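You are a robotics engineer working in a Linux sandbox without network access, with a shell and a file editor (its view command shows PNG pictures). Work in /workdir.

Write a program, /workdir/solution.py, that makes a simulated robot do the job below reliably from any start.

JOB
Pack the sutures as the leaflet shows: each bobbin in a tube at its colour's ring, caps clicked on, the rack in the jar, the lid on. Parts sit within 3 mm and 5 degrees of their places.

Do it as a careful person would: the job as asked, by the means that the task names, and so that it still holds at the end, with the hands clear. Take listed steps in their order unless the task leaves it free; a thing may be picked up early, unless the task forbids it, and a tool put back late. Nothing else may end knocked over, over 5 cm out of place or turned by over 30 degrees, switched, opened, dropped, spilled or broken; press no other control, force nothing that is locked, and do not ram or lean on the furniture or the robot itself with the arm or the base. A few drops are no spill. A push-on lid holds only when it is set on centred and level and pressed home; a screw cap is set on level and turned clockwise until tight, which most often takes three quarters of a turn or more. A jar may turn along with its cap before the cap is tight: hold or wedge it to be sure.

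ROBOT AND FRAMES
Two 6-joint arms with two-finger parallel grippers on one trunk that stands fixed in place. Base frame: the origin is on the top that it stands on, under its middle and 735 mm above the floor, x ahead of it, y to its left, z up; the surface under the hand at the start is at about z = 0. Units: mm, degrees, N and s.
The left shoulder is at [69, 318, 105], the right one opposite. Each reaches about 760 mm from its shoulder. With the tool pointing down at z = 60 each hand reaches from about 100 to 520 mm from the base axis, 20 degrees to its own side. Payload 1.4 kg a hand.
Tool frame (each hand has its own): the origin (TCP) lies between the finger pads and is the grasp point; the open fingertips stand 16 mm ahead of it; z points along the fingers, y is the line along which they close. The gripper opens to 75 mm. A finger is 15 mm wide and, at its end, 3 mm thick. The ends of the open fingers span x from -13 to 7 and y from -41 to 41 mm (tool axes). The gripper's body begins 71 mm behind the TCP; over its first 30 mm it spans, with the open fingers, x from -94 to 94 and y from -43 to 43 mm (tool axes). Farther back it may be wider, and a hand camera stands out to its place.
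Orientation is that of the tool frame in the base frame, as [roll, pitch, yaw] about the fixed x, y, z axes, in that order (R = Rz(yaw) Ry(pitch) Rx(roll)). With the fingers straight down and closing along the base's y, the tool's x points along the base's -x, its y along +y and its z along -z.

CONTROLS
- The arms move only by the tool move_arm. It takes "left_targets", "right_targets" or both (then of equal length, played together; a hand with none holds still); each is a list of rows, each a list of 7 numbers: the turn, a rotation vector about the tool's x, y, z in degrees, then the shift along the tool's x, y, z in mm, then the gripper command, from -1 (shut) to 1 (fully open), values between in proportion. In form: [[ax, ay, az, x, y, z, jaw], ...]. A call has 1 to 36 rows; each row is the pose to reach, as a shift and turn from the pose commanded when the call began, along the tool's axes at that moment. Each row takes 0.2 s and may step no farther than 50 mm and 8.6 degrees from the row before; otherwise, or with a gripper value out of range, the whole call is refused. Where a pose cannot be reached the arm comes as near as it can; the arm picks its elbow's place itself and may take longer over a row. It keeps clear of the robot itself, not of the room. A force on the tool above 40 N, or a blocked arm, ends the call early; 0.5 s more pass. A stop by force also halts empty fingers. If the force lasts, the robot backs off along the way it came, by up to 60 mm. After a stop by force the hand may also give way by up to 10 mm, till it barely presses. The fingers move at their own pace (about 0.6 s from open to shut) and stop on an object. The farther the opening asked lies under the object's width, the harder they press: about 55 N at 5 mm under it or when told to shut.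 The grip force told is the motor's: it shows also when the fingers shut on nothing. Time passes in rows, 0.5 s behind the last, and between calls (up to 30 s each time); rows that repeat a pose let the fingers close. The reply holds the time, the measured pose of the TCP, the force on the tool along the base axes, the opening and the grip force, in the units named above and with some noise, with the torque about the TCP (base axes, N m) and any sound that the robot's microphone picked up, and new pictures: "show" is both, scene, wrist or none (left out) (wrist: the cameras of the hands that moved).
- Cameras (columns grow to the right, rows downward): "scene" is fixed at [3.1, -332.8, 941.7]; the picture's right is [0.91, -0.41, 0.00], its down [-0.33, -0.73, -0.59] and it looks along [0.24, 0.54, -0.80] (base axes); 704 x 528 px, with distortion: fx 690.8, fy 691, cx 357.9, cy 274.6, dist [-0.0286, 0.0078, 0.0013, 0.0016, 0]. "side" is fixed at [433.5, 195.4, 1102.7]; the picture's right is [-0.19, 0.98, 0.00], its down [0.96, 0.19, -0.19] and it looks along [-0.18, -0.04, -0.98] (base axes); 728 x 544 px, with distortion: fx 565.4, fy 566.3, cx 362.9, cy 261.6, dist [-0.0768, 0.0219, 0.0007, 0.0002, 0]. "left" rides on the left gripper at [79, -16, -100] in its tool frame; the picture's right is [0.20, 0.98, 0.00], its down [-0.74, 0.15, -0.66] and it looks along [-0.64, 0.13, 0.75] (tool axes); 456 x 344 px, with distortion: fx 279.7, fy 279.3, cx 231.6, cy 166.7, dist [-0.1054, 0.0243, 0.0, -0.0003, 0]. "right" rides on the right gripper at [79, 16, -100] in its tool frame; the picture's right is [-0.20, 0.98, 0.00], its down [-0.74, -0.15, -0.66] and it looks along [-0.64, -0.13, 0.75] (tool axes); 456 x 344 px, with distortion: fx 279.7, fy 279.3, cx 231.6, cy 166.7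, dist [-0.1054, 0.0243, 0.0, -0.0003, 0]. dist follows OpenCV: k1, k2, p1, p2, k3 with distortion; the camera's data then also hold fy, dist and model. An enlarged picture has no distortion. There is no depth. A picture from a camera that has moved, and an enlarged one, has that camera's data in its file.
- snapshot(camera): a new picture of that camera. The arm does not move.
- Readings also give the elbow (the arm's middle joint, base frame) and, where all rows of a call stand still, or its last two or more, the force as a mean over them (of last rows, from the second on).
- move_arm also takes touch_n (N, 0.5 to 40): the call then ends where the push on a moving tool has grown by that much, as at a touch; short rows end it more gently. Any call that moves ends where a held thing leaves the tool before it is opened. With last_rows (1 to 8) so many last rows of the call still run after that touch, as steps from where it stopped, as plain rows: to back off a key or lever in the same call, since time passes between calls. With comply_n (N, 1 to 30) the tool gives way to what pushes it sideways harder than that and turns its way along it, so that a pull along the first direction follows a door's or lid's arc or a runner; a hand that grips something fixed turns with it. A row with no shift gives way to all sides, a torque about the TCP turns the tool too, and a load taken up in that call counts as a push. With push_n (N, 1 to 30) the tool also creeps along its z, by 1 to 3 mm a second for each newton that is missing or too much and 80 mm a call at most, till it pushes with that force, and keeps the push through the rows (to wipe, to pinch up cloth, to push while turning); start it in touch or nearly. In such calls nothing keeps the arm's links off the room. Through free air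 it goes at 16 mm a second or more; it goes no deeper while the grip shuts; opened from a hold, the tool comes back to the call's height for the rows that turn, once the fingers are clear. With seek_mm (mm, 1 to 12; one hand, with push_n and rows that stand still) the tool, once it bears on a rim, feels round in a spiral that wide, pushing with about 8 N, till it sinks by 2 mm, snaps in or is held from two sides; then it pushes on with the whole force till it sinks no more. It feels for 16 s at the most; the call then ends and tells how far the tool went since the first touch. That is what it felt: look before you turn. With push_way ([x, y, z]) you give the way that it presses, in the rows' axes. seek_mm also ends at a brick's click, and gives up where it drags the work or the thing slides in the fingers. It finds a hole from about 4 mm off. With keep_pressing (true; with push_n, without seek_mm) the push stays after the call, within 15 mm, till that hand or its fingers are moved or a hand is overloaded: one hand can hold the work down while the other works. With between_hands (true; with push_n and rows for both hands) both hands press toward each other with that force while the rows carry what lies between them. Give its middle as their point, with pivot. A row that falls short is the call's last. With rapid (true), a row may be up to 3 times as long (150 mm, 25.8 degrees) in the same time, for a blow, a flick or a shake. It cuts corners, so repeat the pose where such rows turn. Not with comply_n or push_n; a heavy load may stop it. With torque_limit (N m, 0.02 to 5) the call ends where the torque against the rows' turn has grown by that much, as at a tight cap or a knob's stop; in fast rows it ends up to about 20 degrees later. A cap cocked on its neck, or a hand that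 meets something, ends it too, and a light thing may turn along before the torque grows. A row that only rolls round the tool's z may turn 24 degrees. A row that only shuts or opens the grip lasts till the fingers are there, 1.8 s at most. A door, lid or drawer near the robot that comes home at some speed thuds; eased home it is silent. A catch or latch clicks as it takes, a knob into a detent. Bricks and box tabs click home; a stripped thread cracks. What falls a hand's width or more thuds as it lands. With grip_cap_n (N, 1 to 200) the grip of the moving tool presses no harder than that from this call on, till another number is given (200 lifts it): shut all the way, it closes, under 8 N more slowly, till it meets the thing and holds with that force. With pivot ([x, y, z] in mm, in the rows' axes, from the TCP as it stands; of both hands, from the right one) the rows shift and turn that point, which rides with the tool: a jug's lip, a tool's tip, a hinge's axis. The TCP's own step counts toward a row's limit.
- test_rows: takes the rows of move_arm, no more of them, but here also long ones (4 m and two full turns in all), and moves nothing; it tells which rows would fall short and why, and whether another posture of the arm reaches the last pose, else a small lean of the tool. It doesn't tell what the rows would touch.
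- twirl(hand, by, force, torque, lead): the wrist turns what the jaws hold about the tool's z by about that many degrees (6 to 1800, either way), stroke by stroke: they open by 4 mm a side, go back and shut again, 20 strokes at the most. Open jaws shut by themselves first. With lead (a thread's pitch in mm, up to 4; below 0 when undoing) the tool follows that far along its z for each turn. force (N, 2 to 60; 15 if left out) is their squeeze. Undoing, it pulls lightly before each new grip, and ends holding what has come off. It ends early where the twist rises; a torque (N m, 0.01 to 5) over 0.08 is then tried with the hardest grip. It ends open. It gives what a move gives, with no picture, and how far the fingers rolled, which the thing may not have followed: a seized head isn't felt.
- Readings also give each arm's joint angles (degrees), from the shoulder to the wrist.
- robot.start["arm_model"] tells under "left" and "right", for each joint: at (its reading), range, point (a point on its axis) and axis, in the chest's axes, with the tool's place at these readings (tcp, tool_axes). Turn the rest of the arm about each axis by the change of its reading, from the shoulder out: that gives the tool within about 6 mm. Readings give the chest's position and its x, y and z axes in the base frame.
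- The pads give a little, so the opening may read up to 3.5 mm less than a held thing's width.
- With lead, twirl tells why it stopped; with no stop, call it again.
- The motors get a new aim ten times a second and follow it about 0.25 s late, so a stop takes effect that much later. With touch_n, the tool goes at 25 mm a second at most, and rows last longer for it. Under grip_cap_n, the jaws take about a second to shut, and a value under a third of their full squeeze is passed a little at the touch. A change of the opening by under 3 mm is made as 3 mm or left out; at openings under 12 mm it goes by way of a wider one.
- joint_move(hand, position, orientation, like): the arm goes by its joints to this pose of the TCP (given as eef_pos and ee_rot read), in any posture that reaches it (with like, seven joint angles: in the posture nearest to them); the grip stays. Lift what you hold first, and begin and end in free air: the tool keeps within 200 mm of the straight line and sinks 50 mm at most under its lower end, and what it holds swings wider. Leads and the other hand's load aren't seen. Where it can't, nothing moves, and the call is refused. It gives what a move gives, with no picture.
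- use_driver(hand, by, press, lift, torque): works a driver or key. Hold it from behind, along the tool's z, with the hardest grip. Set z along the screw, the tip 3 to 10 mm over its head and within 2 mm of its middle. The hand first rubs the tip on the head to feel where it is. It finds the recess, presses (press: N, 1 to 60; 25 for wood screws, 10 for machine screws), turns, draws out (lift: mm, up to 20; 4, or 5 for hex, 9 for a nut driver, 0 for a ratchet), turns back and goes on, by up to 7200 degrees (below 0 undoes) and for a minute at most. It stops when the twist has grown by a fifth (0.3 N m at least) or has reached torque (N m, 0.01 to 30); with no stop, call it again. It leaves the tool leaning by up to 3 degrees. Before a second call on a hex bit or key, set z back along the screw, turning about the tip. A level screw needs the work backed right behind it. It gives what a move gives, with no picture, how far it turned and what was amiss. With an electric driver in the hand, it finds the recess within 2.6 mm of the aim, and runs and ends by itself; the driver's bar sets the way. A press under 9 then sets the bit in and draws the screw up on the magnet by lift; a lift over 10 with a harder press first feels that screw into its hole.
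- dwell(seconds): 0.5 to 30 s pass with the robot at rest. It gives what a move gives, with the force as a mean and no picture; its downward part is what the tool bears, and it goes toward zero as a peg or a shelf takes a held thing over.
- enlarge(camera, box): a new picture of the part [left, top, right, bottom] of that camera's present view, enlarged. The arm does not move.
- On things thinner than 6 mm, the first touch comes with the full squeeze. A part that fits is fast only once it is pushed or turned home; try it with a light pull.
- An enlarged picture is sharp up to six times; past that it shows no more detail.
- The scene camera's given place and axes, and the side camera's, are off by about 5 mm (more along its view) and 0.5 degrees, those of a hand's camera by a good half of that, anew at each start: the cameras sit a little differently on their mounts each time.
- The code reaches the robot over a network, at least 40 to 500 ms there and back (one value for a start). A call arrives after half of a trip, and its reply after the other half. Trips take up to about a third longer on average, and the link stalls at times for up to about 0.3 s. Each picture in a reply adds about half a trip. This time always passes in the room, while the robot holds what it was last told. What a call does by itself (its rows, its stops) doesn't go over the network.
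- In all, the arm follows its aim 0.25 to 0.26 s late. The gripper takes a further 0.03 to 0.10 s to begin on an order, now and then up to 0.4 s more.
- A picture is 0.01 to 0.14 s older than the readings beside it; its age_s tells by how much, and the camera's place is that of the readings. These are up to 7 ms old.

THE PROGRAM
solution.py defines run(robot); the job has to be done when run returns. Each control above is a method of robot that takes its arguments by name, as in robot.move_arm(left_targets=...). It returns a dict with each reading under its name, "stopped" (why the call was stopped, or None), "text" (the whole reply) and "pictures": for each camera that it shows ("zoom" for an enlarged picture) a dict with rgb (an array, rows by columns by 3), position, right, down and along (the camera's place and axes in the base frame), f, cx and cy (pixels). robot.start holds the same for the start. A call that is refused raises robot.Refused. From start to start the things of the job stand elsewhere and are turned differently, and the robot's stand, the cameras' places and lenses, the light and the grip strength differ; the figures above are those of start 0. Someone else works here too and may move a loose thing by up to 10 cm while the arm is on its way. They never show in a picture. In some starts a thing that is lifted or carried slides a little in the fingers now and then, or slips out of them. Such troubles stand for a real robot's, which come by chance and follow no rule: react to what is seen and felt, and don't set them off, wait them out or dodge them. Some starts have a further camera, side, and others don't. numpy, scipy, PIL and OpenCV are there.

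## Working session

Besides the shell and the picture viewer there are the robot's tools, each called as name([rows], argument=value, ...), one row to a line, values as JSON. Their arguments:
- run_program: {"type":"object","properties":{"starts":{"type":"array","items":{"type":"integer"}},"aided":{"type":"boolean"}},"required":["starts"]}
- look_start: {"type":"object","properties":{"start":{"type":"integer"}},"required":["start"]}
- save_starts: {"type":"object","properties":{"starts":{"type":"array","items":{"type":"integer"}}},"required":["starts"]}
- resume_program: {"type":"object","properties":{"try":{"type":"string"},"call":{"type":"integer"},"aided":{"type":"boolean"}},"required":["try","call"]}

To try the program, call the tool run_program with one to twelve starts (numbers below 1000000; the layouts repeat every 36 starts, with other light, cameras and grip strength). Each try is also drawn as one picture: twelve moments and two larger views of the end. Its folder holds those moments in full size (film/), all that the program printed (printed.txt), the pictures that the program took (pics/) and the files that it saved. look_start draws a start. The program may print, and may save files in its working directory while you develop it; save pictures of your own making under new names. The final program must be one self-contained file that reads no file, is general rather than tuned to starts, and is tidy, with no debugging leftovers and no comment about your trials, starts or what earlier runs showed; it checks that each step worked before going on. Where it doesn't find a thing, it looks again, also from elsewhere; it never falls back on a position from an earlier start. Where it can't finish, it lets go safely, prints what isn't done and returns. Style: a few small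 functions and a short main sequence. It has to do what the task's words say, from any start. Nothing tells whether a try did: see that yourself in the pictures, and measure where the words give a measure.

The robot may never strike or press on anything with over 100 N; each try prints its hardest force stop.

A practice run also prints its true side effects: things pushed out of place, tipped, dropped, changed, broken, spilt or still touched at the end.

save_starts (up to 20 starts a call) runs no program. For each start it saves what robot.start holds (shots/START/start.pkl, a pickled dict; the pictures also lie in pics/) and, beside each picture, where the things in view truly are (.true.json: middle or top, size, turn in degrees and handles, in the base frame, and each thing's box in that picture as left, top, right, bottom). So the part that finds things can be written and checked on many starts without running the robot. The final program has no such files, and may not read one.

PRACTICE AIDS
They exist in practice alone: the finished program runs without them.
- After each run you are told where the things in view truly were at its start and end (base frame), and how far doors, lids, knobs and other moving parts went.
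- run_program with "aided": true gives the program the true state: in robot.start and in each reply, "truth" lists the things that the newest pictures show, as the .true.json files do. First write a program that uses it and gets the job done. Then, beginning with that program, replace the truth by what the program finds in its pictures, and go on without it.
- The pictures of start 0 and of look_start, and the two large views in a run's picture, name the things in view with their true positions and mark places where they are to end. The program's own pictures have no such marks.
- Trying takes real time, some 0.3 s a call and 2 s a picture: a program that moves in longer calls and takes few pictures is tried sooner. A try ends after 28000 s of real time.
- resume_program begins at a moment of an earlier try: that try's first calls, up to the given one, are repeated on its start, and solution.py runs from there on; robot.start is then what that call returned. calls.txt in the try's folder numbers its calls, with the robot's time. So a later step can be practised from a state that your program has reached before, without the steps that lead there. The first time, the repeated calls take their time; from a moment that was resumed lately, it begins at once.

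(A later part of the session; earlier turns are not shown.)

```bash
cd /workdir && cat src/e_plan.py src/f_find.py
```

```text
# ---------------------------------------------------------------- choosing how to hold the hand

PINCH = shift(-1, 0, 11)        # between the pads, near their tips
AZIMUTHS, TILTS = np.arange(-180, 180, 10), np.arange(-15, 71, 5)
HANDS = leaning(AZIMUTHS, TILTS[:, None]) @ inv(PINCH)


def strain(margin, scale):
    return np.where(margin > 0, np.exp(-np.maximum(margin, 0) / scale), np.inf)


def hand_room(poses, opening, posts):
    spheres = hand_spheres(opening)
    return clearance(transform(poses, spheres[:, :3]), spheres[:, 3], posts)


def hand_costs(arm, posts, pinch, aside, rise, opening, watched):
    """A cost for each tilt and azimuth of a hand that rises from a pinch and sees a watched point."""
    poses = shift(*pinch) @ HANDS @ shift(*aside)
    stroke = np.stack([poses, shift(z=rise) @ poses])
    askew = np.angle(polar(AZIMUTHS) / (complex(*pinch[:2]) - flat(arm.base)), deg=True)
    cost = (strain(arm.leeway(stroke).min(0) - 1.5, 4) + strain(arm.elbow_room(stroke).min(0), 10)
            + ((TILTS[:, None] - 20) / 50) ** 2 + (askew / 150) ** 2)
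    able = cost < np.inf
    posts = posts[abs(posts[:, 0] - complex(*pinch[:2])) - posts[:, 1].real < 220]
    cost[able] += 3 * strain(hand_room(poses[able], opening, posts) - 1.5, 2)
    cameras = stroke[1][able] @ arm.mount
    sight = watched + (cameras[:, None, :3, 3] - watched) * np.linspace(0.05, 0.7, 30)[:, None]
    screens = posts[posts[:, 2].real > watched[2] + 10] + [0, 9, 0]
    _, up, ahead = transform(inv(cameras), watched[None])[:, 0].T
    cost[able] += strain(clearance(sight, 0, screens) + 3, 3) + strain(up / ahead + 0.54, 0.03)
    return cost


# ---------------------------------------------------------------- finding the things

STANDING = (3, 3, 2, 0.5, 0.5, 1.5)
IN_HOLDER = (0.7, 0.7, 0.4, 0.7, 0.7, 0.01)
# Where in a picture a target may lie, and at what cost. A load hides the first.
RAYS = np.array([(0, -0.3, 1, 0), (0.55, -0.35, 1, 100), (-0.55, -0.35, 1, 100), (0.6, -0.5, 1, 150), (-0.6, -0.5, 1, 150)])


def viewpoints(arm, table, target, reach):
    """Poses well over the things, within reach of the arm's base, from which it sees a target; best first."""
    distances = np.arange(160, 800, 20)
    rays, off_centre = RAYS[bool(arm.load):, :3], RAYS[bool(arm.load):, 3]
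    tilts = np.array([[arm.tilt]]) if arm.load and arm.load.shape.span > 20 else TILTS[:, None]
    aims = transform(arm.mount, np.multiply.outer(distances, rays))
    poses = shift(*target) @ leaning(AZIMUTHS, tilts) @ shift(*np.moveaxis(-aims, -1, 0))[:, :, None, None]
    out = flat(poses) - flat(arm.base)
    askew = abs(np.angle(out / (complex(*target[:2]) - flat(arm.base)), deg=True))
    good = (abs(poses[..., 2, 3] - 260) < 140) & (abs(out) < reach) & (out.real > 50) & (askew < 75)
    if arm.load:
        good &= poses[..., 2, 3] > arm.ceiling
    good[good] = (arm.leeway(poses[good]) > 4) & (arm.elbow_room(poses[good]) > 15)
    good[good] = hand_room(poses[good], OPEN, table.posts(arm.load)) > 18
    if not good.any():
        raise NoView("the %s hand has no view of a spot" % arm.hand)
    cost = abs(tilts - 10) + abs(distances[:, None, None, None] - 280) / 12 + askew / 4 + off_centre[:, None, None]
    order = np.argsort(cost[good])
    return poses[good][order][cost[good][order] < cost[good].min() + 50]


def view(arm, table, target, half, reach=260):
    arm.travel(viewpoints(arm, table, target, reach)[0])
    return arm.look(target, half)


def tiles(arm, middle, radius):
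    """Spots around an arm whose views together cover a circle."""
    rings = ((160, 40), (260, 33), (400, 25), (600, 18))
    spots = sorted(((bearing, out) for out, step in rings for bearing in np.linspace(-100, 100, 200 // step + 1)))
    spots = np.array([flat(arm.base) + out * polar(bearing) for bearing, out in spots])
    return spots[abs(spots - middle) < radius + 60]


def sweep(arm, table, middle, radius):
    pictures = []
    for spot in tiles(arm, middle, radius):
        with suppress(Trouble):
            pictures.append(view(arm, table, space(spot, 40), 160))
    return pictures


def find(arm, table, shape, pictures, grid, itself=None):
    """The pose of the likeliest thing of this shape in the pictures that a second look bears out."""
    sign, taken = SIGNS[shape], table.posts(itself)
    taken = taken[taken[:, 2].real > 9]
    for _, guess in sightings(pictures, shape, grid, taken):
        with suppress(Trouble):
            closer = [view(arm, table, space(flat(guess @ standing(spot)), sign.z + sign.mark.top / 2), 110)
                      for spot in sign.slots[len(sign.slots) // 6::3]]
            match, pose = next(sightings(closer, shape, square(flat(guess), shape.span + 30, 1.0), taken))
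            if shape.lines:
                match = (match + max(picture.locate(shape, pose, 4, STANDING)[1] for picture in closer)) / 2
            if match > sign.least:
                return pose
    raise Trouble("the %s is not to be seen" % shape.name)


def search(arm, table, thing):
    """Find a thing that has been moved: first near where it was, then all around."""
    spot, period = flat(thing.pose), SIGNS[thing.shape].period
    for radius in (0, 150, 450):
        with suppress(Trouble):
            pictures = sweep(arm, table, spot, radius) if radius else [view(arm, table, thing.at(30), 300)]
            pose = find(arm, table, thing.shape, pictures, square(spot, radius + 150 + thing.shape.span, 1.5), thing)
            turn = (heading(pose) - heading(thing.pose) + period / 2) % period - period / 2
            thing.pose = standing(flat(pose), thing.level, heading(thing.pose) + turn)
            return
    raise Trouble("the %s is not to be seen" % thing.shape.name)


def see(picture, thing, reach=12):
    """Correct a thing's pose from a picture: first that of its root, then its own."""
    if thing.root is thing:
        guess, spread = standing(flat(thing.pose), (thing.pose[2, 3] + thing.level) / 2, heading(thing.pose)), STANDING
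    else:
        see(picture, thing.root, reach)
        guess, spread, reach = thing.pose, IN_HOLDER, 1.5
    pose, share = picture.locate(thing.showing, guess, reach, spread)
    if share < LEAST_SHARES[thing.shape] + 0.008 * thing.distance(flat(pose)):
        raise Missing(thing)
    thing.pose = pose


def close_up(arm, thing):
    shape = thing.showing
    half = max(1.3 * shape.span, (shape.top - shape.hidden) / 2, 0 if thing.root is thing else 32) + 10
    return arm.look(thing.at((shape.hidden + shape.top) / 2), half)


def watch(arm, thing):
    """Look at a thing from where the hand is."""
    see(close_up(arm, thing), thing)


def visit(arm, table, thing):
    """Go and look at a thing, and search for its root if that has been moved. Returns the picture."""
    for _ in range(3):
        picture = view(arm, table, thing.at(0.7 * thing.shape.top), min(thing.root.shape.span, 60) + 35, 400)
        with suppress(Missing):
            see(picture, thing.root, 25)
            return picture
        search(arm, table, thing.root)
    raise Missing(thing.root)


# ---------------------------------------------------------------- learning an arm's errors

def fit_fingers(arm):
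    """Find where the hand's camera sits, from its view of the open fingers."""
    arm.set_jaw(OPEN)
    picture = Picture(enlarge(arm.robot, arm.hand), arm.told_mount)
    shifts = np.array(list(product(np.arange(-10, 10.1, 0.8), repeat=3)))
    start = shift(*shifts[picture.match(FINGERS, np.eye(4), shifts).argmax()])
    fingers, _ = picture.fit(FINGERS, start, [3, 3, 3, 0.01, 0.01, 0.01])
    arm.finger_mount = inv(fingers) @ arm.told_mount
    arm.assume(np.zeros(len(ERROR_SPREAD)))


def sight_rack(arm, spot, half):
    """The rack's pose in the frame of a camera that may be some degrees off its reading, or None."""
    picture = arm.look(space(spot, 40), half)
    grid, camera, guesses = square(spot, half, 2.0), picture.camera, []
    for lean in product((-6, -3, 0, 3, 6), repeat=2):
        picture.camera = displaced(camera, [0, 0, 0, *lean, 0])
        match, pose = next(sightings([picture], RACK, grid))
        guesses.append((match, inv(picture.camera) @ pose))
    picture.camera, (_, pose) = np.eye(4), max(guesses, key=itemgetter(0))
    for _ in range(2):
        pose, share = picture.fit(RACK, pose, [9, 9, 9, 3, 3, 3], shift(z=40), (5, 4, 3, 2, 1.5, 1, 1))
    return pose if share > 0.55 else None


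def solve_errors(arm, views):
    """Fit the arm's errors to its views of the rack. Returns the rack's pose and the worst misfit."""
    def racks():
        return np.array([arm.true(reading) @ arm.mount @ seen for reading, seen in views]) @ shift(z=40)

    def misfit(unknowns):
        arm.assume(unknowns[3:] * ERROR_SPREAD)
        off = to_motion(inv(standing(complex(*unknowns[:2]), 40, unknowns[2])) @ racks())
        off[:, 5] = (off[:, 5] + 30) % 60 - 30
        return np.r_[(off / np.repeat([0.6, 0.12], 3)).ravel(), unknowns[3:]]

    first = racks()[0]
    start = np.r_[first[:2, 3], heading(first), 0 * ERROR_SPREAD]
    best = least_squares(misfit, start).x
    return standing(complex(*best[:2]), 0, best[2]), abs(misfit(best)).max()


def calibrate(arm, table, rack):
    """Learn the arm's errors, and the rack's pose, from eight views of the rack that agree."""
    views, visited, misses = [], [], 0
    while len(views) < 8:
        spot = flat(rack.pose)
        poses = viewpoints(arm, table, space(spot, 40), np.clip(abs(spot - flat(arm.base)), 260, 380 if views else 260))
        poses = poses[:2 * len(poses) // 3 + 1]
        joints = arm.joints(poses)
        novelty = np.min([norm(joints - other, axis=1) for other in visited[-7:] or [joints]], axis=0)
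        arm.travel(poses[novelty.argmax()])
        visited.append(joints[novelty.argmax()])
        seen = sight_rack(arm, spot, 75 if len(views) > 1 and not misses else 130)
        misses = misses + 1 if seen is None else 0
        if misses > (2 if views else 0) or len(visited) > 30:
            raise Trouble("the rack is not to be seen")
        if not misses:
            views.append((arm.reading, seen))
            rack.pose, worst = solve_errors(arm, views)
            if worst > 6 and len(views) > 1:
                del views[:-1]
                rack.pose, _ = solve_errors(arm, views)


def nearest(arms, spot):
    return min(arms, key=lambda arm: abs(flat(arm.base) - spot))


def rack_guesses(robot, arms):
    """Where the rack may be: as the fixed cameras see it, then all around the arms."""
    for camera in sorted({"scene", "side"} & set(robot.start["pictures"]), reverse=True):
        shot = enlarge(robot, camera)
        match, pose = next(sightings([Picture(shot, camera_pose(shot))], RACK, square(400, 600, 2.0)))
        if match > 0.4:
            yield flat(pose)
    for arm in arms:
        yield from tiles(arm, flat(arm.base) + 200, 250)


def meet_rack(robot, arms, table, rack, known=()):
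    """Find the rack and calibrate on it the nearest of these arms, which is returned."""
    for spot in chain(known, rack_guesses(robot, arms)):
        arm, rack.pose = nearest(arms, spot), standing(spot)
        with suppress(Trouble):
            calibrate(arm, table, rack)
            return arm
        arm.park()
    raise Trouble("the rack is not to be seen")
```

```bash
cd /workdir && cat src/g_handle.py
```

```text
# ---------------------------------------------------------------- planning a move

HOVER = 28
DOABLE = 7      # the highest cost of a move that is tried
HANDY = 380     # the distance from its base at which an arm works best


@dataclass(frozen=True)
class Seat:
    """How a part goes into or onto its holder: heights of its foot over the holder's."""
    mouth: float            # where it can first touch
    rest: float             # where it ends
    drops: tuple = (0,)     # how far over that it may be let go


SEATS = {RING: Seat(40, 4), SPOT: Seat(23, 0), (BOBBIN, TUBE): Seat(72, 4, (28, 36, 44)), (CAP, TUBE): Seat(72, 62),
         (FULL_RACK, JAR): Seat(134, 5), (LID, JAR): Seat(134, 126)}


@dataclass
class Move:
    """A way to bring a part to a holder."""
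    cost: float
    arm: Arm
    part: Thing
    holder: Thing
    seat: Seat
    hand: np.ndarray        # the tool's pose from the pinch, as it takes the part
    azimuth: float          # of the hand as it puts the part
    drop: float


def taking_costs(arm, table, part):
    if arm.load is part:
        off = abs(TILTS - arm.tilt)
        return np.where(off == off.min(), 0, np.inf)[:, None] + 0 * AZIMUTHS
    shape = part.shape
    return hand_costs(arm, table.posts(part), part.at(shape.grip), shape.aside, HOVER, shape.width + 12, part.at(shape.top))


def putting_costs(arm, table, part, holder, seat):
    shape, watched = part.shape, holder.at(seat.mouth + 4 + max(0, part.shape.grip - 61))
    return np.array([hand_costs(arm, table.posts(part), holder.at(seat.rest + drop + shape.grip), shape.aside,
                                seat.mouth + 8 - seat.rest - drop, shape.width + 5, watched) + (drop - seat.drops[0]) / 40
                     for drop in seat.drops])


def plan_moves(arm, table, pairs, turn_costs=0):
    """For each pair of a part and a holder, the best way to bring them together."""
    takes, puts, moves = {}, {}, []
    for part, holder in pairs:
        seat = SEATS.get(holder.shape) or SEATS[part.shape, holder.shape]
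        if part not in takes:
            takes[part] = taking_costs(arm, table, part)
        if holder not in puts:
            puts[holder] = putting_costs(arm, table, part, holder, seat)
        costs = takes[part][..., None] + puts[holder][..., None, :] + turn_costs
        drop, tilt, first, last = np.unravel_index(costs.argmin(), costs.shape)
        hand = HANDS[tilt, first] @ shift(*part.shape.aside)
        moves.append(Move(min(costs.min(), 2 * DOABLE), arm, part, holder, seat, hand, AZIMUTHS[last], seat.drops[drop]))
    return moves


def share_out(moves):
    """The cheapest choice of moves that gives each part a holder of its own."""
    parts, holders = (list(dict.fromkeys(map(attrgetter(role), moves))) for role in ("part", "holder"))
    places = {(parts.index(move.part), holders.index(move.holder)): move for move in moves}
    costs = np.full((len(parts), len(holders)), np.inf)
    for place, move in places.items():
        costs[place] = move.cost ** 2
    return [places[place] for place in zip(*linear_sum_assignment(costs))]


def free_spots(table, arms, thing, base):
    """Spots between the things and the arms with room for this thing; those handiest from a base first."""
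    corners = space(np.array([flat(other.pose) for other in table.things] + [flat(arm.base) for arm in arms]), 0)
    spots = square(flat(thing.pose), 450, 35).ravel()
    gaps = clearance(space(spots, 0)[:, None], thing.shape.span, table.posts(thing)[1:])
    good = (gaps > 15) & (Delaunay(corners[:, :2]).find_simplex(space(spots, 0)[:, :2]) >= 0)
    unhandy = abs(abs(spots - base) - HANDY) + 0.3 * thing.distance(spots) - np.minimum(gaps, 60)
    return spots[good][np.argsort(unhandy[good])]


def plan_relay(arms, table, part, holder):
    """A move that sets the part, or what it is to go into, down where one arm can bring them together."""
    arm = nearest(arms, flat((holder if holder.shape is JAR else part).pose))
    base = flat(arm.base)
    thing = max((thing for thing in (holder.root, part) if thing.root is thing), key=lambda thing: abs(thing.distance(base) - HANDY))
    start = thing.pose
    turn = np.angle((base - flat(start)) / (flat(holder.pose) - flat(start)), deg=True) if thing in holder.holders else 0
    pairs = [(thing, Thing(SPOT, table, standing(spot))) for spot in free_spots(table, arms, thing, base)[:25]]
    moves = plan_moves(nearest(arms, flat(start)), table, pairs, 0.5 * abs(polar(AZIMUTHS - AZIMUTHS[:, None]) - polar(turn)))
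    for rank, move in enumerate(moves):
        thing.pose = move.holder.pose @ spin(2, heading(start) + move.azimuth + 180 - heading(move.hand))
        move.cost += plan_moves(arm, table, [(part, holder)])[0].cost + rank / 20
    thing.pose = start
    moves = [move for move in moves if move.cost < DOABLE]
    if not moves:
        raise Trouble("the %s is out of reach" % thing.shape.name)
    return min(moves, key=attrgetter("cost"))


def plan_next(arms, table, pairs):
    """The hardest of the moves that can be made now, or else one that prepares for them."""
    for arm in arms:
        if arm.load:
            moves = plan_moves(arm, table, [pair for pair in pairs if pair[0] is arm.load])
            moves = [move for move in moves if move.cost < DOABLE] or plan_moves(arm, table, [(arm.load, arm.load.home)])
            return min(moves, key=attrgetter("cost"))
    moves = min((share_out(plan_moves(arm, table, pairs)) for arm in arms), key=lambda moves: sum(move.cost for move in moves))
    log('COSTS', np.sort([move.cost for move in moves]))
    doable = [move for move in moves if move.cost < DOABLE]
    return max(doable, key=attrgetter("cost")) if doable else plan_relay(arms, table, moves[0].part, moves[0].holder)


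# ---------------------------------------------------------------- taking and putting

GRIP_FORCE = 45
IN_HAND = (1, 0.5, 1, 0.4, 0.6, 0.4)
NUDGES = 1.5 * np.array([0, 0, 1, -1, 1j, -1j, 2, -2])


def feel_load(arm):
    """Make sure that the part is still held. If not, it is to be looked for where it was taken."""
    part = arm.load
    if arm.opening < part.shape.width - 4:
        arm.load = None
        part.go_home()
        raise Missing(part)


def watch_load(arm):
    """Correct the pose of the held part from a picture; it may have slid or swung between the pads."""
    feel_load(arm)
    part = arm.load
    picture, pinch = close_up(arm, part), inv(part.local) @ PINCH
    pose, share = picture.fit(part.shape, part.pose, IN_HAND, pinch)
    if share < 0.58:
        slides = np.array(list(product(np.arange(-3, 3.1, 0.75), [0], np.arange(-9, 9.1, 0.5)))) @ pinch[:3, :3].T
        swings = part.pose @ pinch @ spin(1, np.arange(-15, 15.1, 0.75)) @ inv(pinch)
        matches = np.array([picture.match(part.shape, swung, slides) for swung in swings])
        swing, slide = np.unravel_index(matches.argmax(), matches.shape)
        other, its_share = picture.fit(part.shape, swings[swing] @ shift(*slides[slide]), IN_HAND, pinch)
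        pose = other if its_share > share + 0.08 else pose
    part.pose = pose


def take(arm, part, hand):
    shape = part.shape

    def grasp(rise):
        return shift(*part.at(shape.grip + rise)) @ hand

    arm.jaw = shape.width + 14
    arm.travel(grasp(HOVER))
    watch(arm, part)
    arm.glide(grasp(shape.top - shape.grip + 8))
    watch(arm, part)
    for tolerance in (1.5, 1.5, 2, 3.5):
        arm.settle(grasp(0))
        watch(arm, part)
        if norm((arm.pose - grasp(0))[:3, 3]) < tolerance:
            break
    else:
        raise Trouble("the fingers do not get to the %s" % shape.name)
    arm.set_jaw(0, grip_cap_n=GRIP_FORCE)
    if abs(arm.opening + 1 - shape.width) > 3:
        arm.set_jaw(shape.width + 14)
        raise Trouble("the fingers have missed the %s" % shape.name)
    part.leave_for(arm)
    part.local[1, 3] -= (part.local @ shift(z=shape.grip))[1, 3] + shape.aside[1]
    arm.load = part
    arm.glide(shift(z=HOVER + 5) @ arm.pose, 8)
    watch_load(arm)


def preview(move):
    """Measure the jar from the pose that is to serve it, where the arm's remaining errors are the same."""
    turn = spin(2, move.azimuth + 180 - heading(move.hand))
    move.arm.jaw = OPEN
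    move.arm.travel(shift(*move.holder.at(JAR.top + 40)) @ turn @ move.hand)
    see(close_up(move.arm, move.holder), move.holder, 25)


class Putting:
    """The steps by which a held part goes into or onto its holder."""

    def __init__(self, move, table):
        self.arm, self.part, self.holder, self.seat = move.arm, move.part, move.holder, move.seat
        self.azimuth, self.drop, self.table = move.azimuth, move.drop, table

    def target(self, z, nudge=0):
        return shift(*self.holder.at(self.seat.mouth) + space(nudge * polar(self.azimuth), z - self.seat.mouth))

    def goal(self, z, nudge=0):
        """The tool's pose that holds the part upright with its foot at this height in the holder."""
        hand = inv(self.part.local)
        return self.target(z, nudge) @ spin(2, self.azimuth + 180 - heading(hand)) @ hand

    @property
    def height(self):
        return (self.part.pose - self.target(0))[2, 3]

    def approach(self):
        """Come over the holder. The jar is looked at from aside, as the load will hide it."""
        arm, holder = self.arm, self.holder
        if holder.shape is JAR:
            with suppress(NoView):
                see(view(arm, self.table, holder.at(110), 85, 420), holder, 25)
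        arm.travel(self.goal(self.seat.mouth + HOVER))
        watch_load(arm)
        if holder.root.shape is RACK:
            watch(arm, holder if holder.shape is TUBE else holder.root)

    def aim(self, z, nudge=0):
        arm, root = self.arm, self.holder.root
        for _ in range(3):
            arm.settle(self.goal(z, nudge))
            watch_load(arm)
            if root.shape is not SPOT and (root.shape is not JAR or z < 30):
                watch(arm, root)
            log('OFF', round(self.part.distance(flat(self.target(0, nudge))), 2), 'height', round(self.height - z, 2))
            if self.part.distance(flat(self.target(0, nudge))) < 1:
                break

    def sink(self, z, nudge=0):
        """Lower the part till it touches. Tells whether it came to that height."""
        with suppress(Trouble):
            self.arm.glide(self.goal(z, nudge), 4, touch_n=10)
        log('SINK', z, round(self.height, 2), self.arm.force)
        return self.height < z + 3.5

    def enter(self, nudge):
        """Try to bring the part through the holder's mouth and down. Tells whether it went."""
        seat = self.seat
        self.aim(seat.mouth + 3.5, nudge)
        self.arm.glide(self.goal(seat.mouth - 5, nudge), 2)
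        log('ENTER', round(self.height - seat.mouth, 2), self.arm.force)
        if self.arm.force[2] > FREE_FORCE or self.height > seat.mouth - 2:
            return False
        if (self.part.shape, self.holder.shape) == (CAP, TUBE):
            return self.click()
        if (self.part.shape, self.holder.shape) == (FULL_RACK, JAR):
            if not self.sink(seat.rest + 8, nudge):
                return False
            self.aim(seat.rest + 5)
            nudge = 0
        return self.sink(seat.rest + self.drop - 0.5, nudge)

    def click(self):
        """Press the cap ever harder. Tells whether it was heard to snap on."""
        for depth in range(4, 26, 3):
            self.arm.glide(self.goal(self.seat.rest - depth), 2)
            log('PRESS', depth, round(self.height, 2), self.arm.force, self.arm.heard)
            if "snap" in self.arm.heard or self.arm.force[2] > 28:
                break
        self.arm.glide(self.goal(self.seat.rest))
        return "snap" in self.arm.heard

    def let_go(self):
        arm, part, holder = self.arm, self.part, self.holder
        arm.set_jaw(part.shape.width + 4.5)
        arm.load = None
        part.level = holder.level + self.seat.rest
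        pose = standing(flat(holder.pose), holder.pose[2, 3] + self.seat.rest, heading(part.pose))
        part.on = holder.on if holder.shape is SPOT else holder
        part.pose = pose
        arm.glide(shift(z=HOVER) @ arm.pose, 8)

    def confirm(self):
        """See that the part is there, if need be from elsewhere."""
        for _ in range(3):
            with suppress(Missing):
                return watch(self.arm, self.part)
            visit(self.arm, self.table, self.part)
        self.part.go_home()
        raise Missing(self.part)

    def measure(self):
        """See that the rack or the lid sits level and in the middle of the jar."""
        if self.part.shape is FULL_RACK:
            picture = close_up(self.arm, self.holder)
            see(picture, self.holder)
            see(picture, self.part)
        off = to_motion(self.part.local @ shift(z=-self.seat.rest))
        log('SEATED', self.part.shape.name, off)
        if norm(off[:2]) > (2.5 if self.part.shape is FULL_RACK else 6) or off[2] > 3.5 or self.part.pose[2, 2] < 0.999:
            raise Trouble("the %s does not sit right" % self.part.shape.name)

    def run(self):
        self.arm.heard = ""
        for attempt, nudge in enumerate(NUDGES):
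            if attempt == 0 or self.holder.shape is JAR:
                self.approach()
            if self.enter(nudge):
                break
        else:
            raise Trouble("the %s does not go in" % self.part.shape.name)
        self.let_go()
        self.confirm()
        if self.holder.shape is JAR:
            self.measure()
```

```bash
cd /workdir && cat src/h_job.py dev/debug.py build.sh
```

```text
# ---------------------------------------------------------------- the job

class Job:
    """The two arms, of which one works at a time, and what they know of the table."""

    def __init__(self, robot):
        self.robot, self.table = robot, Table()
        self.both = [Arm(robot, hand) for hand in ("left", "right")]
        self.arms = []          # those that are calibrated
        self.arm = None         # the one that is out over the table

    def use(self, arm):
        if self.arm not in (None, arm):
            self.arm.park()
        self.arm = arm
        return arm

    def visit(self, thing):
        """Look at a thing with the arm that holds something, or else with the nearest."""
        arm = self.arm if self.arm.load else nearest(self.arms, flat(thing.pose))
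        return visit(self.use(arm), self.table, thing)

    def carry_out(self, move):
        log('MOVE', move.arm.hand, move.part.shape.name, 'to', move.holder.shape.name, 'cost', round(move.cost, 2), 'tilt', round(np.degrees(np.arccos(-move.hand[2, 2]))), 'az', round(heading(move.hand) + 180), move.azimuth, 'drop', move.drop)
        arm = self.use(move.arm)
        if not arm.load:
            if move.holder.shape is JAR:
                preview(move)
            take(arm, move.part, move.hand)
        Putting(move, self.table).run()

    def put_back(self):
        arm = self.arm
        self.carry_out(*plan_moves(arm, self.table, [(arm.load, arm.load.home)]))

    def recover(self, trouble):
        """Look anew at what is missing or, after any other trouble, at all that is near the hand."""
        log('RECOVER', trouble)
        if self.arm.load:
            self.arm.set_jaw(0)
            with suppress(Missing):
                feel_load(self.arm)
        if isinstance(trouble, Missing):
            suspects = [trouble.thing.root]
        else:
            suspects = [thing for thing in self.table.things if thing.root is thing and thing.on is not self.arm
                        and thing.shape in LEAST_SHARES and thing.distance(flat(self.arm.pose)) < thing.shape.span + 70]
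        for thing in suspects:
            try:
                self.visit(thing)
            except Trouble:
                if not self.arm.load:
                    raise
                self.put_back()
                self.visit(thing)

    def join(self, pairs):
        """Bring parts to holders, as these pairs allow, till each holder has one."""
        troubles = 0
        while pairs:
            move = plan_next(self.arms, self.table, pairs)
            try:
                self.carry_out(move)
                if move.holder.shape is SPOT:
                    troubles += 1
                else:
                    pairs = [(part, holder) for part, holder in pairs if part is not move.part and holder is not move.holder]
            except Trouble as trouble:
                troubles += 1
                if troubles > 7:
                    raise
                self.recover(trouble)
            if troubles > 8:
                raise Trouble("the %s is out of reach" % move.part.shape.name)

    def withdraw(self):
        """Put back what is held, or else set it down where the hand is, and park."""
        arm = self.arm or self.both[0]
        with suppress(Trouble):
            if arm.load:
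                self.put_back()
        with suppress(Trouble):
            if arm.load:
                arm.glide(shift(z=-arm.load.pose[2, 3]) @ arm.pose, 4, touch_n=5)
        with suppress(Trouble):
            if arm.load:
                arm.set_jaw(arm.load.shape.width + 10)
                arm.load = None
            arm.park()


def survey(job):
    robot, table = job.robot, job.table
    for arm in job.both:
        fit_fingers(arm)
        arm.park()
    rack = table.add(RACK, table, np.eye(4))
    job.arms = [job.use(meet_rack(robot, job.both, table, rack))]
    pictures = sweep(job.arm, table, flat(rack.pose), 430)
    for shape, part in ((BOBBIN_BLOCK, BOBBIN), (TRAY, CAP), (LID, None), (TUBE_BLOCK, TUBE), (JAR, None)):
        thing = table.add(shape, table, find(job.arm, table, shape, pictures, square(flat(rack.pose), 540, 1.5)))
        for spot in SIGNS[shape].slots if part else ():
            table.add(part, thing, standing(spot, SIGNS[shape].z))
    closer = nearest(job.both, flat(table.all(JAR)[0].pose))
    if closer is not job.arm:
        job.arms.append(meet_rack(robot, [job.use(closer)], table, rack, [flat(rack.pose)]))
    for spot in HOLES:
        table.add(RING, rack, standing(spot))


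def read_colours(job, things, points):
    """The colours of some things as they differ from one another; their brightness counts half."""
    colours = np.log([job.visit(thing).colour(transform(thing.pose, points)) + 1 for thing in things])
    log('COLOURS', np.exp(colours).round().tolist())
    colours -= colours.mean(1, keepdims=True) / 2
    colours -= colours.mean(0)
    return colours / colours.std()


def match_colours(job):
    around = polar(np.arange(0, 360, 10))
    bobbins, rings = job.table.all(BOBBIN), job.table.all(RING)
    costs = norm(read_colours(job, bobbins, space(2.5 * around, np.resize([60, 56, 52], 36)))[:, None]
                 - read_colours(job, rings, space(12.5 * around, 40)), axis=2)
    log('COLOUR COSTS', np.sort(costs, 1)[:, :2].round(2).tolist())
    for colour, (bobbin, ring) in enumerate(zip(*linear_sum_assignment(costs ** 2))):
        bobbins[bobbin].colour = rings[ring].colour = colour


def place_tubes(job):
    job.join(list(product(job.table.all(TUBE), job.table.all(RING))))


def place_bobbins(job):
    pairs = product(job.table.all(BOBBIN), job.table.all(TUBE))
    job.join([(bobbin, tube) for bobbin, tube in pairs if bobbin.colour == tube.on.colour])


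def place_caps(job):
    job.join(list(product(job.table.all(CAP), job.table.all(TUBE))))


def place_rack(job):
    (rack,), (jar,) = job.table.all(RACK), job.table.all(JAR)
    rack.shape = FULL_RACK
    job.visit(rack)
    job.visit(jar)
    job.join([(rack, jar)])


def place_lid(job):
    (lid,), (jar,) = job.table.all(LID), job.table.all(JAR)
    job.join([(lid, jar)])


STEPS = (("finding the things", survey), ("matching the colours", match_colours),
         ("the tubes in the rack", place_tubes), ("the bobbins in the tubes", place_bobbins),
         ("the caps on the tubes", place_caps), ("the rack in the jar", place_rack), ("the lid on the jar", place_lid))


def run(robot):
    job = Job(robot)
    for number, (_, step) in enumerate(STEPS):
        try:
            step(job)
        except (Trouble, robot.Refused) as trouble:
            print("Stopped: %s. Not done: %s." % (trouble, ", ".join(name for name, _ in STEPS[number:])))
            break
    job.withdraw()


# ================================================================ debugging wrapper (dev only)
import pickle, time, traceback, os
np.set_printoptions(precision=2, suppress=True, linewidth=200)
LOG = open('log.txt', 'w', buffering=1)
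STATE = dict(n=0, clock=0, truth={}, fits=[], shots={})
def log(*a): print(f"[{STATE['n']:3d} {STATE['clock']:6.1f}]", *a, file=LOG)
class Spy:
    def __init__(self, robot): self._r = robot
    def __getattr__(self, name):
        f = getattr(self._r, name)
        if name not in ('move_arm', 'enlarge', 'test_rows', 'dwell', 'snapshot', 'joint_move'): return f
        def call(**kw):
            r = f(**kw); STATE['n'] += 1; STATE['clock'] = r.get('clock', STATE['clock'])
            if r.get('truth'): STATE['truth'] = r['truth']
            for t in r.get('truth') or []:
                if t['name'] in ('tube rack', 'soaking jar', 'steel lid'):
                    old = STATE.setdefault('last', {}).get(t['name'])
                    if old and norm(np.subtract(old['centre'], t['centre'])) > 3: log('TRUTH MOVED', t['name'], old['centre'], '->', t['centre'], 'yaw', old.get('yaw'), t.get('yaw'), 'tilt', t.get('tilt'))
                    if not old or norm(np.subtract(old['centre'], t['centre'])) > 3: STATE['last'][t['name']] = t
            if name == 'enlarge':
                r['pictures']['zoom']['id'] = STATE['n']; STATE['shots'][STATE['n']] = dict(r['pictures']['zoom'], truth=r.get('truth'), rgb=cv2.imencode('.png', r['pictures']['zoom']['rgb'])[1])
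            if name == 'move_arm':
                h = 'left' if 'left_targets' in kw else 'right'; rows = kw[h + '_targets']
                extra = {k: v for k, v in r.items() if not k.startswith(('left', 'right', 'chest')) and k not in ('pictures', 'text', 'clock', 'truth', 'stops so far') and not k.startswith('stopped in') and v}
                log(f"   {h[0]} {len(rows):2d}rows last{np.array(rows[-1])[3:]} pos{np.array(r[h+'_eef_pos'])} F{np.array(r[h+'_force'])} open {r[h+'_opening']} gf {r[h+'_gripper_force']}",
                    {k: v for k, v in kw.items() if 'targets' not in k} or '', extra or '')
            return r
        return call
def wrap(owner, name, after):
    f = getattr(owner, name) if owner else globals()[name]
    def g(*a, **k):
        try: r = f(*a, **k)
        except Trouble as e:
            log(name, 'TROUBLE', e); raise
        after(r, *a, **k); return r
    setattr(owner, name, g) if owner else globals().__setitem__(name, g)
def after_fit(r, pic, shape, start, spread, pivot=np.eye(4), widths=None):
    name = getattr(shape, 'name', 'fingers')
    STATE['fits'].append(dict(id=pic.shot.get('id'), camera=pic.camera, name=name, hidden=getattr(shape, 'hidden', 0), start=start, spread=spread, pivot=pivot, pose=r[0], share=r[1]))
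    tr = ''
    T = [t for t in (STATE['shots'].get(pic.shot.get('id'), {}).get('truth') or []) if t['name'].endswith(name.split()[-1]) and 'block' not in name]
    if T and pic.camera[2, 3] != 0:
        c = (r[0] @ shift(z=shape.top / 2))[:3, 3]; t = min(T, key=lambda t: norm(c - t['centre']))
        if name != 'cap' or norm(c - t['centre']) < 20: tr = f"TRUTH-fit{np.round(t['centre'] - c, 1)} tilt {t.get('tilt')}"
    log(f" fit {name} pic{pic.shot.get('id')} share {r[1]:.2f} at{r[0][:3,3].round(1)} lean{np.degrees(r[0][:2,2]).round(1)} moved{to_motion(inv(start@pivot)@r[0]@pivot).round(1)}", tr)
wrap(Picture, 'fit', after_fit)
wrap(Picture, '__init__', lambda r, pic, shot, camera: STATE.setdefault('cams', {}).__setitem__(shot.get('id'), camera))
wrap(None, 'solve_errors', lambda r, arm, views: log(' errors', len(views), 'rack', r[0][:2, 3], 'worst', round(r[1], 1), 'offsets', arm.offsets))
_sightings = sightings
def sightings(pictures, shape, grid, taken=()):
    found = list(_sightings(pictures, shape, grid, taken))
    if not (shape is RACK and grid.size < 20000): log(' sightings', shape.name, 'pics', [p.shot.get('id') for p in pictures][:3], len(pictures), ' '.join(f'{m:.2f}@{flat(p):.0f}' for m, p in found))
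    return iter(found)
_run = run
def run(robot):
    t0 = time.time()
    try: _run(Spy(robot))
    except Exception: log(traceback.format_exc()); print(traceback.format_exc().splitlines()[-1][-200:])
    log('done; real', round(time.time() - t0), 'cpu', round(time.process_time()))
    pickle.dump(STATE, open('state.pkl', 'wb'))
#!/bin/bash
# usage: build.sh [extra files appended after the program]
cd /workdir; cat src/[a-z]_*.py "$@" > solution.py; python -c "import ast;ast.parse(open('/workdir/solution.py').read())"; wc -l solution.py
```

```bash
cd /workdir/dev && cat u5.py u10.py u3.py fake.py sum.sh v1.py v2.py lib.py; ls ../runs | tail -20
```

```text
# rack-in-jar offset estimators against truth
from v1 import *
cases=[]
for run in sys.argv[1:]:
    S=state(run);F=S['fits']
    for k,(a,b) in enumerate(zip(F,F[1:])):
        if a['name']=='full rack' and b['name']=='jar' and a['pose'][2,3]<16 and abs(flat(a['pose'])-flat(b['pose']))<8 and b['id']-a['id']<2:
            T=S['shots'][b['id']]['truth'];g=lambda n:np.array([t['centre'] for t in T if t['name']==n])
            if not len(g('tube rack')) or not len(g('soaking jar')): continue
            cases.append(dict(run=run,a=a,b=b,pa=S['shots'][a['id']],pb=S['shots'][b['id']],rack=g('tube rack')[0],jar=g('soaking jar')[0],held=tuple(a['spread'])==IN_HAND))
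pickle.dump(cases,open('/tmp/cases.pkl','wb'))
for c in cases:
    a,b=c['a'],c['b'];u=flat(b['pose'])-flat(b['camera']);u/=abs(u);t=complex(*(c['rack']-c['jar'])[:2])
    at=lambda f,z:flat(f['pose']@shift(z=z-f['pose'][2,3]))
    e=lambda z:(at(a,z)-at(b,z)-t)/u
    print(c['run'][4:],a['id'],'held' if c['held'] else 'free',f'true {t/u:.1f} err foot {e(5):.1f} top {e(120):.1f}', 'leans',f"{np.degrees(complex(*a['pose'][:2,2]).real)+1j*np.degrees(a['pose'][1,2]):.1f}",'z',a['pose'][2,3].round(1)-(c['rack'][2]-59),b['pose'][2,3].round(1))
import numpy as np,re,glob,itertools,sys
from numpy.linalg import norm
def old(c):
    c=np.log(c);c-=c.mean(1,keepdims=True)/2;c-=c.mean(0);return c/c.std()
def make(power,light):
    def f(c):
        c=c**power;c=c-(1-light)*c.mean(1,keepdims=True);c-=c.mean(0);return c/c.std()
    return f
P=np.array(list(itertools.permutations(range(6))))
for d in sorted(glob.glob('/workdir/runs/0[1-9][5-9]_*/log.txt')+glob.glob('/workdir/runs/0[2-9][0-4]_*/log.txt')):
    cs=[np.array(eval(m)) for m in re.findall(r'COLOURS (.*)',open(d).read())]
    if len(cs)<2: continue
    out=d.split('/')[-2]
    for f in (old,make(2,0),make(2,.15),make(2,.3),make(1,0),make(1,.2)):
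        C=norm(f(cs[0].copy())[:,None]-f(cs[1].copy()),axis=2)**2;t=C[np.arange(6),P].sum(1);o=np.argsort(t)
        out+=f'  {"".join(map(str,P[o[0]]))} {t[o[0]]:.1f}/{t[o[1]]:.1f}'
    print(out)
# in-hand fits: where the wide search was run and what it did
from v1 import *
import glob
for run in sys.argv[1:]:
    S=state(run);F=S['fits'];n=0;sw=[]
    for a,b in zip(F,F[1:]):
        if a['id']==b['id'] and a['name']==b['name'] and tuple(a['spread'])==IN_HAND and tuple(b['spread'])==IN_HAND:
            n+=1
            if b['share']>a['share']+0.08:
                sh=SH[a['name']];T=[t for t in S['shots'][a['id']]['truth'] if t['name'].endswith(a['name'].split()[-1])]
                cs=[(f['pose']@shift(z=sh.top/2))[:3,3] for f in(a,b)]
                t=min(T,key=lambda t:norm(cs[0]-t['centre'])) if T else None
                sw.append(f"   {a['id']} {a['name']} {a['share']:.2f}->{b['share']:.2f} d{to_motion(inv(a['pose'])@b['pose']).round(1)} err {t and (t['centre']-cs[0]).round(1)} {t and (t['centre']-cs[1]).round(1)} tilt {t and t.get('tilt')}")
    print(run,'wide searches',n,'switched',len(sw));print('\n'.join(sw[:14]))
# logic test without pictures: a perfect robot, fits that agree with the model
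from p1 import *
import lib,os
G=lib.__dict__
OUT=[]
def log(*a):
    if a[0] in('MOVE','RECOVER'): OUT.append(a)
G['log']=log
class Fake:
    class Refused(Exception): pass
    def __init__(s,S): s.start=S;s.calls=0
    def move_arm(s,**kw):
        h='left' if 'left_targets' in kw else 'right';rows=np.array(kw[h+'_targets']);arm=s.job.both[h=='right'];s.calls+=1
        P=np.array([np.eye(4)]+[to_pose(np.r_[r[3:6],r[:3]]) for r in rows]);d=to_motion(inv(P[:-1])@P[1:])
        assert len(rows)<=36 and norm(d[:,:3],axis=1).max()<50 and norm(d[:,3:],axis=1).max()<8.6,(norm(d[:,:3],axis=1).max(),norm(d[:,3:],axis=1).max())
        poses=np.array([arm.true(arm.aim@p) for p in P[1:]]);posts=s.job.table.posts(arm.load or s.part)
        room=hand_room(poses,(arm.load.shape.width if arm.load else arm.jaw),posts).min()
        if room<0 : s.bad.append(('hand',s.part and s.part.shape.name,round(room,1)))
        if arm.load and len(rows)>9 and 'touch_n' not in kw:
            foot=(poses@arm.load.local)[:,:3,3];r=clearance(foot[:,None],0,posts+[0,arm.load.shape.span,0]).min()
            if r<-0.1 and not(len(rows)<14): s.bad.append(('load',arm.load.shape.name,round(r,1)))
        end=arm.aim@P[-1];w=(rows[-1,6]+1)*37.5
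        if w==0: w=s.part.shape.width-1
        return {h+'_eef_pos':end[:3,3],h+'_ee_rot':Rotation.from_matrix(end[:3,:3]).as_euler('xyz',degrees=True),h+'_opening':w,h+'_force':[0,0,0],'stopped':None,'heard':'snap'}
class Pic:
    def fit(s,shape,start,*a): return start,.9
    locate=fit
    def colour(s,p): return np.random.rand(3)*100
Arm.look=lambda s,*a:Pic()
_take=take
def take2(arm,part,hand): arm.robot.part=part;_take(arm,part,hand)
G['take']=take2
def make(i):
    tab,rack,arm,arms=world(i);rob=Fake(load(i));job=Job(rob);rob.job=job;job.table=tab;rob.bad=[];rob.part=None
    tr=tab.all(TRAY)[0];tab.things.remove(tab.all(CAP)[0]);jar=tab.all(JAR)[0]
    d=np.angle(flat(jar.pose)-flat(rack.pose),deg=True);tr.pose=standing(flat(tr.pose)+50*polar(d-20),0,d)
    for s in GRID: tab.add(CAP,tr,standing(s,4))
    for s in HOLES: tab.add(RING,rack,standing(s))
    job.arm=nearest(job.both,flat(rack.pose));job.arms=list(dict.fromkeys([job.arm,nearest(job.both,flat(jar.pose))]))
    for a in job.both: a.park()
    rob.bad=[]
    return job
if __name__=='__main__':
  rng=np.random.default_rng(int(os.environ.get('SEED',0)))
  for i in map(int,sys.argv[1:]):
    t0=time.time();job=make(i);OUT.clear();note=''
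    if os.environ.get('MOVE'):
        for _ in range(99):
            th=job.table.all([RACK,RACK,JAR,LID][rng.integers(4)])[0];sp=flat(th.pose)+100*polar(rng.uniform(0,360))
            if clearance(space(sp,0)[None,None],th.shape.span+5,job.table.posts(th)[1:])>0: break
        th.pose=standing(sp,0,heading(th.pose));note=f'{th.shape.name}->{sp:.0f}'
    try:
        for name,step in STEPS[1:]: step(job)
    except Trouble as e: note+=f' FAIL {name}: {e}'
    job.withdraw()
    print(i,note,job.robot.calls,round(time.time()-t0),'s',[' '.join(map(str,o[1:9])) for o in OUT if o[0]=='RECOVER' or o[4]=='spot' or o[6]>3.6 or o[4]=='jar'],job.robot.bad[:5],flush=True)
#!/bin/bash
# one line per move, for the runs given
for d in "$@"; do echo "== $d"; grep -E "MOVE|OFF|ENTER|PRESS|SINK|done|MISSING|REFOUND|stopped|Trouble|Missing|Error" /workdir/runs/$d/log.txt | sed -E 's/^\[ *([0-9]+) +[0-9.]+\] MOVE/MOVE \1/; s/^\[[^]]*\] //; s/ height [-0-9.]+//; s/\[ *[-0-9.]+ +[-0-9.]+ +([-0-9.]+) *\]/F\1/; s/.*stopped.: /STOP /' | cut -c1-110 | tr '\n' '|' | sed 's/|MOVE/\nMOVE/g; s/  */ /g; s/MOVE //g; s/OFF /o/g; s/ENTER /E/g;s/SINK /S/g;s/PRESS /P/g' | cut -c1-${W:-300}; echo; done
from lib import *
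# usage: v1.py run first last [cols] [w]: montage of the program's pictures with the fits drawn
class Lazy(dict):
    def __getitem__(s,k):
        v=dict.__getitem__(s,k)
        return dict(v,rgb=cv2.imdecode(v['rgb'],1)) if v['rgb'].ndim<3 else v
def state(run):
    S=pickle.load(open(f'/workdir/runs/{run}/state.pkl','rb'));S['shots']=Lazy(S['shots']);return S
SH={s.name:s for s in list(globals().values()) if isinstance(s,Shape)}
def drawn(S,i,scale=1,fits=True,which='pose'):
    sh=S['shots'][i];im=cv2.resize(sh['rgb'][...,::-1],None,fx=scale,fy=scale,interpolation=cv2.INTER_CUBIC)
    for f in S['fits']:
        if f['id']==i and fits:
            P=Picture(sh,f['camera']);s=SH.get(f['name']);s=replace(s,hidden=f['hidden']) if s else FINGERS
            for a in P.trace(s,f[which])[1]:
                if abs(a)<2000: cv2.circle(im,(int(((a.real+.5)*scale-.5)*8),int(((a.imag+.5)*scale-.5)*8)),int(4+2*scale),(255,0,255),-1,cv2.LINE_AA,3)
    cv2.putText(im,str(i),(5,22),0,.8,(0,0,255),2);return im
if __name__=='__main__':
    S=state(sys.argv[1]);a=sys.argv[2]
    ids=[int(x) for x in a.split(',')] if '-' not in a else [i for i in S['shots'] if int(a.split('-')[0])<=i<=int(a.split('-')[1])]
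    cols=int(sys.argv[3]);sc=float(sys.argv[4])
    cv2.imwrite('/workdir/view/a.png',mont([drawn(S,i,sc,len(sys.argv)<6) for i in ids],cols))
from v1 import *
# usage: v2.py cols scale run:id,id run:id ...   (suffix n on scale: no fits)
ims=[]
for a in sys.argv[3:]:
    r,ids=a.split(':');S=state(r)
    ims+=[drawn(S,int(i),float(sys.argv[2].rstrip('n')),not sys.argv[2].endswith('n')) for i in ids.split(',')]
cv2.imwrite('/workdir/view/a.png',mont(ims,int(sys.argv[1])))
import glob,sys,pickle,time
sys.path.insert(0,'/workdir/dev')
exec(''.join(open(f).read() for f in sorted(glob.glob('/workdir/src/[a-z]_*.py'))))
from mont import mont,load
from tr import truth,of
np.set_printoptions(precision=2,suppress=True,linewidth=190)
013_start0
013_start2
013_start3
013_start5
014_start0
014_start1
014_start3
014_start4
014_start6
014_start7
014_start8
014_start9
015_start0
015_start10
015_start14
015_start26
015_start27
015_start3
015_start8
015_start9
```

```bash
cd /workdir/dev && python u5.py 2>&1 | tail -50
```

```text
(no output)
```

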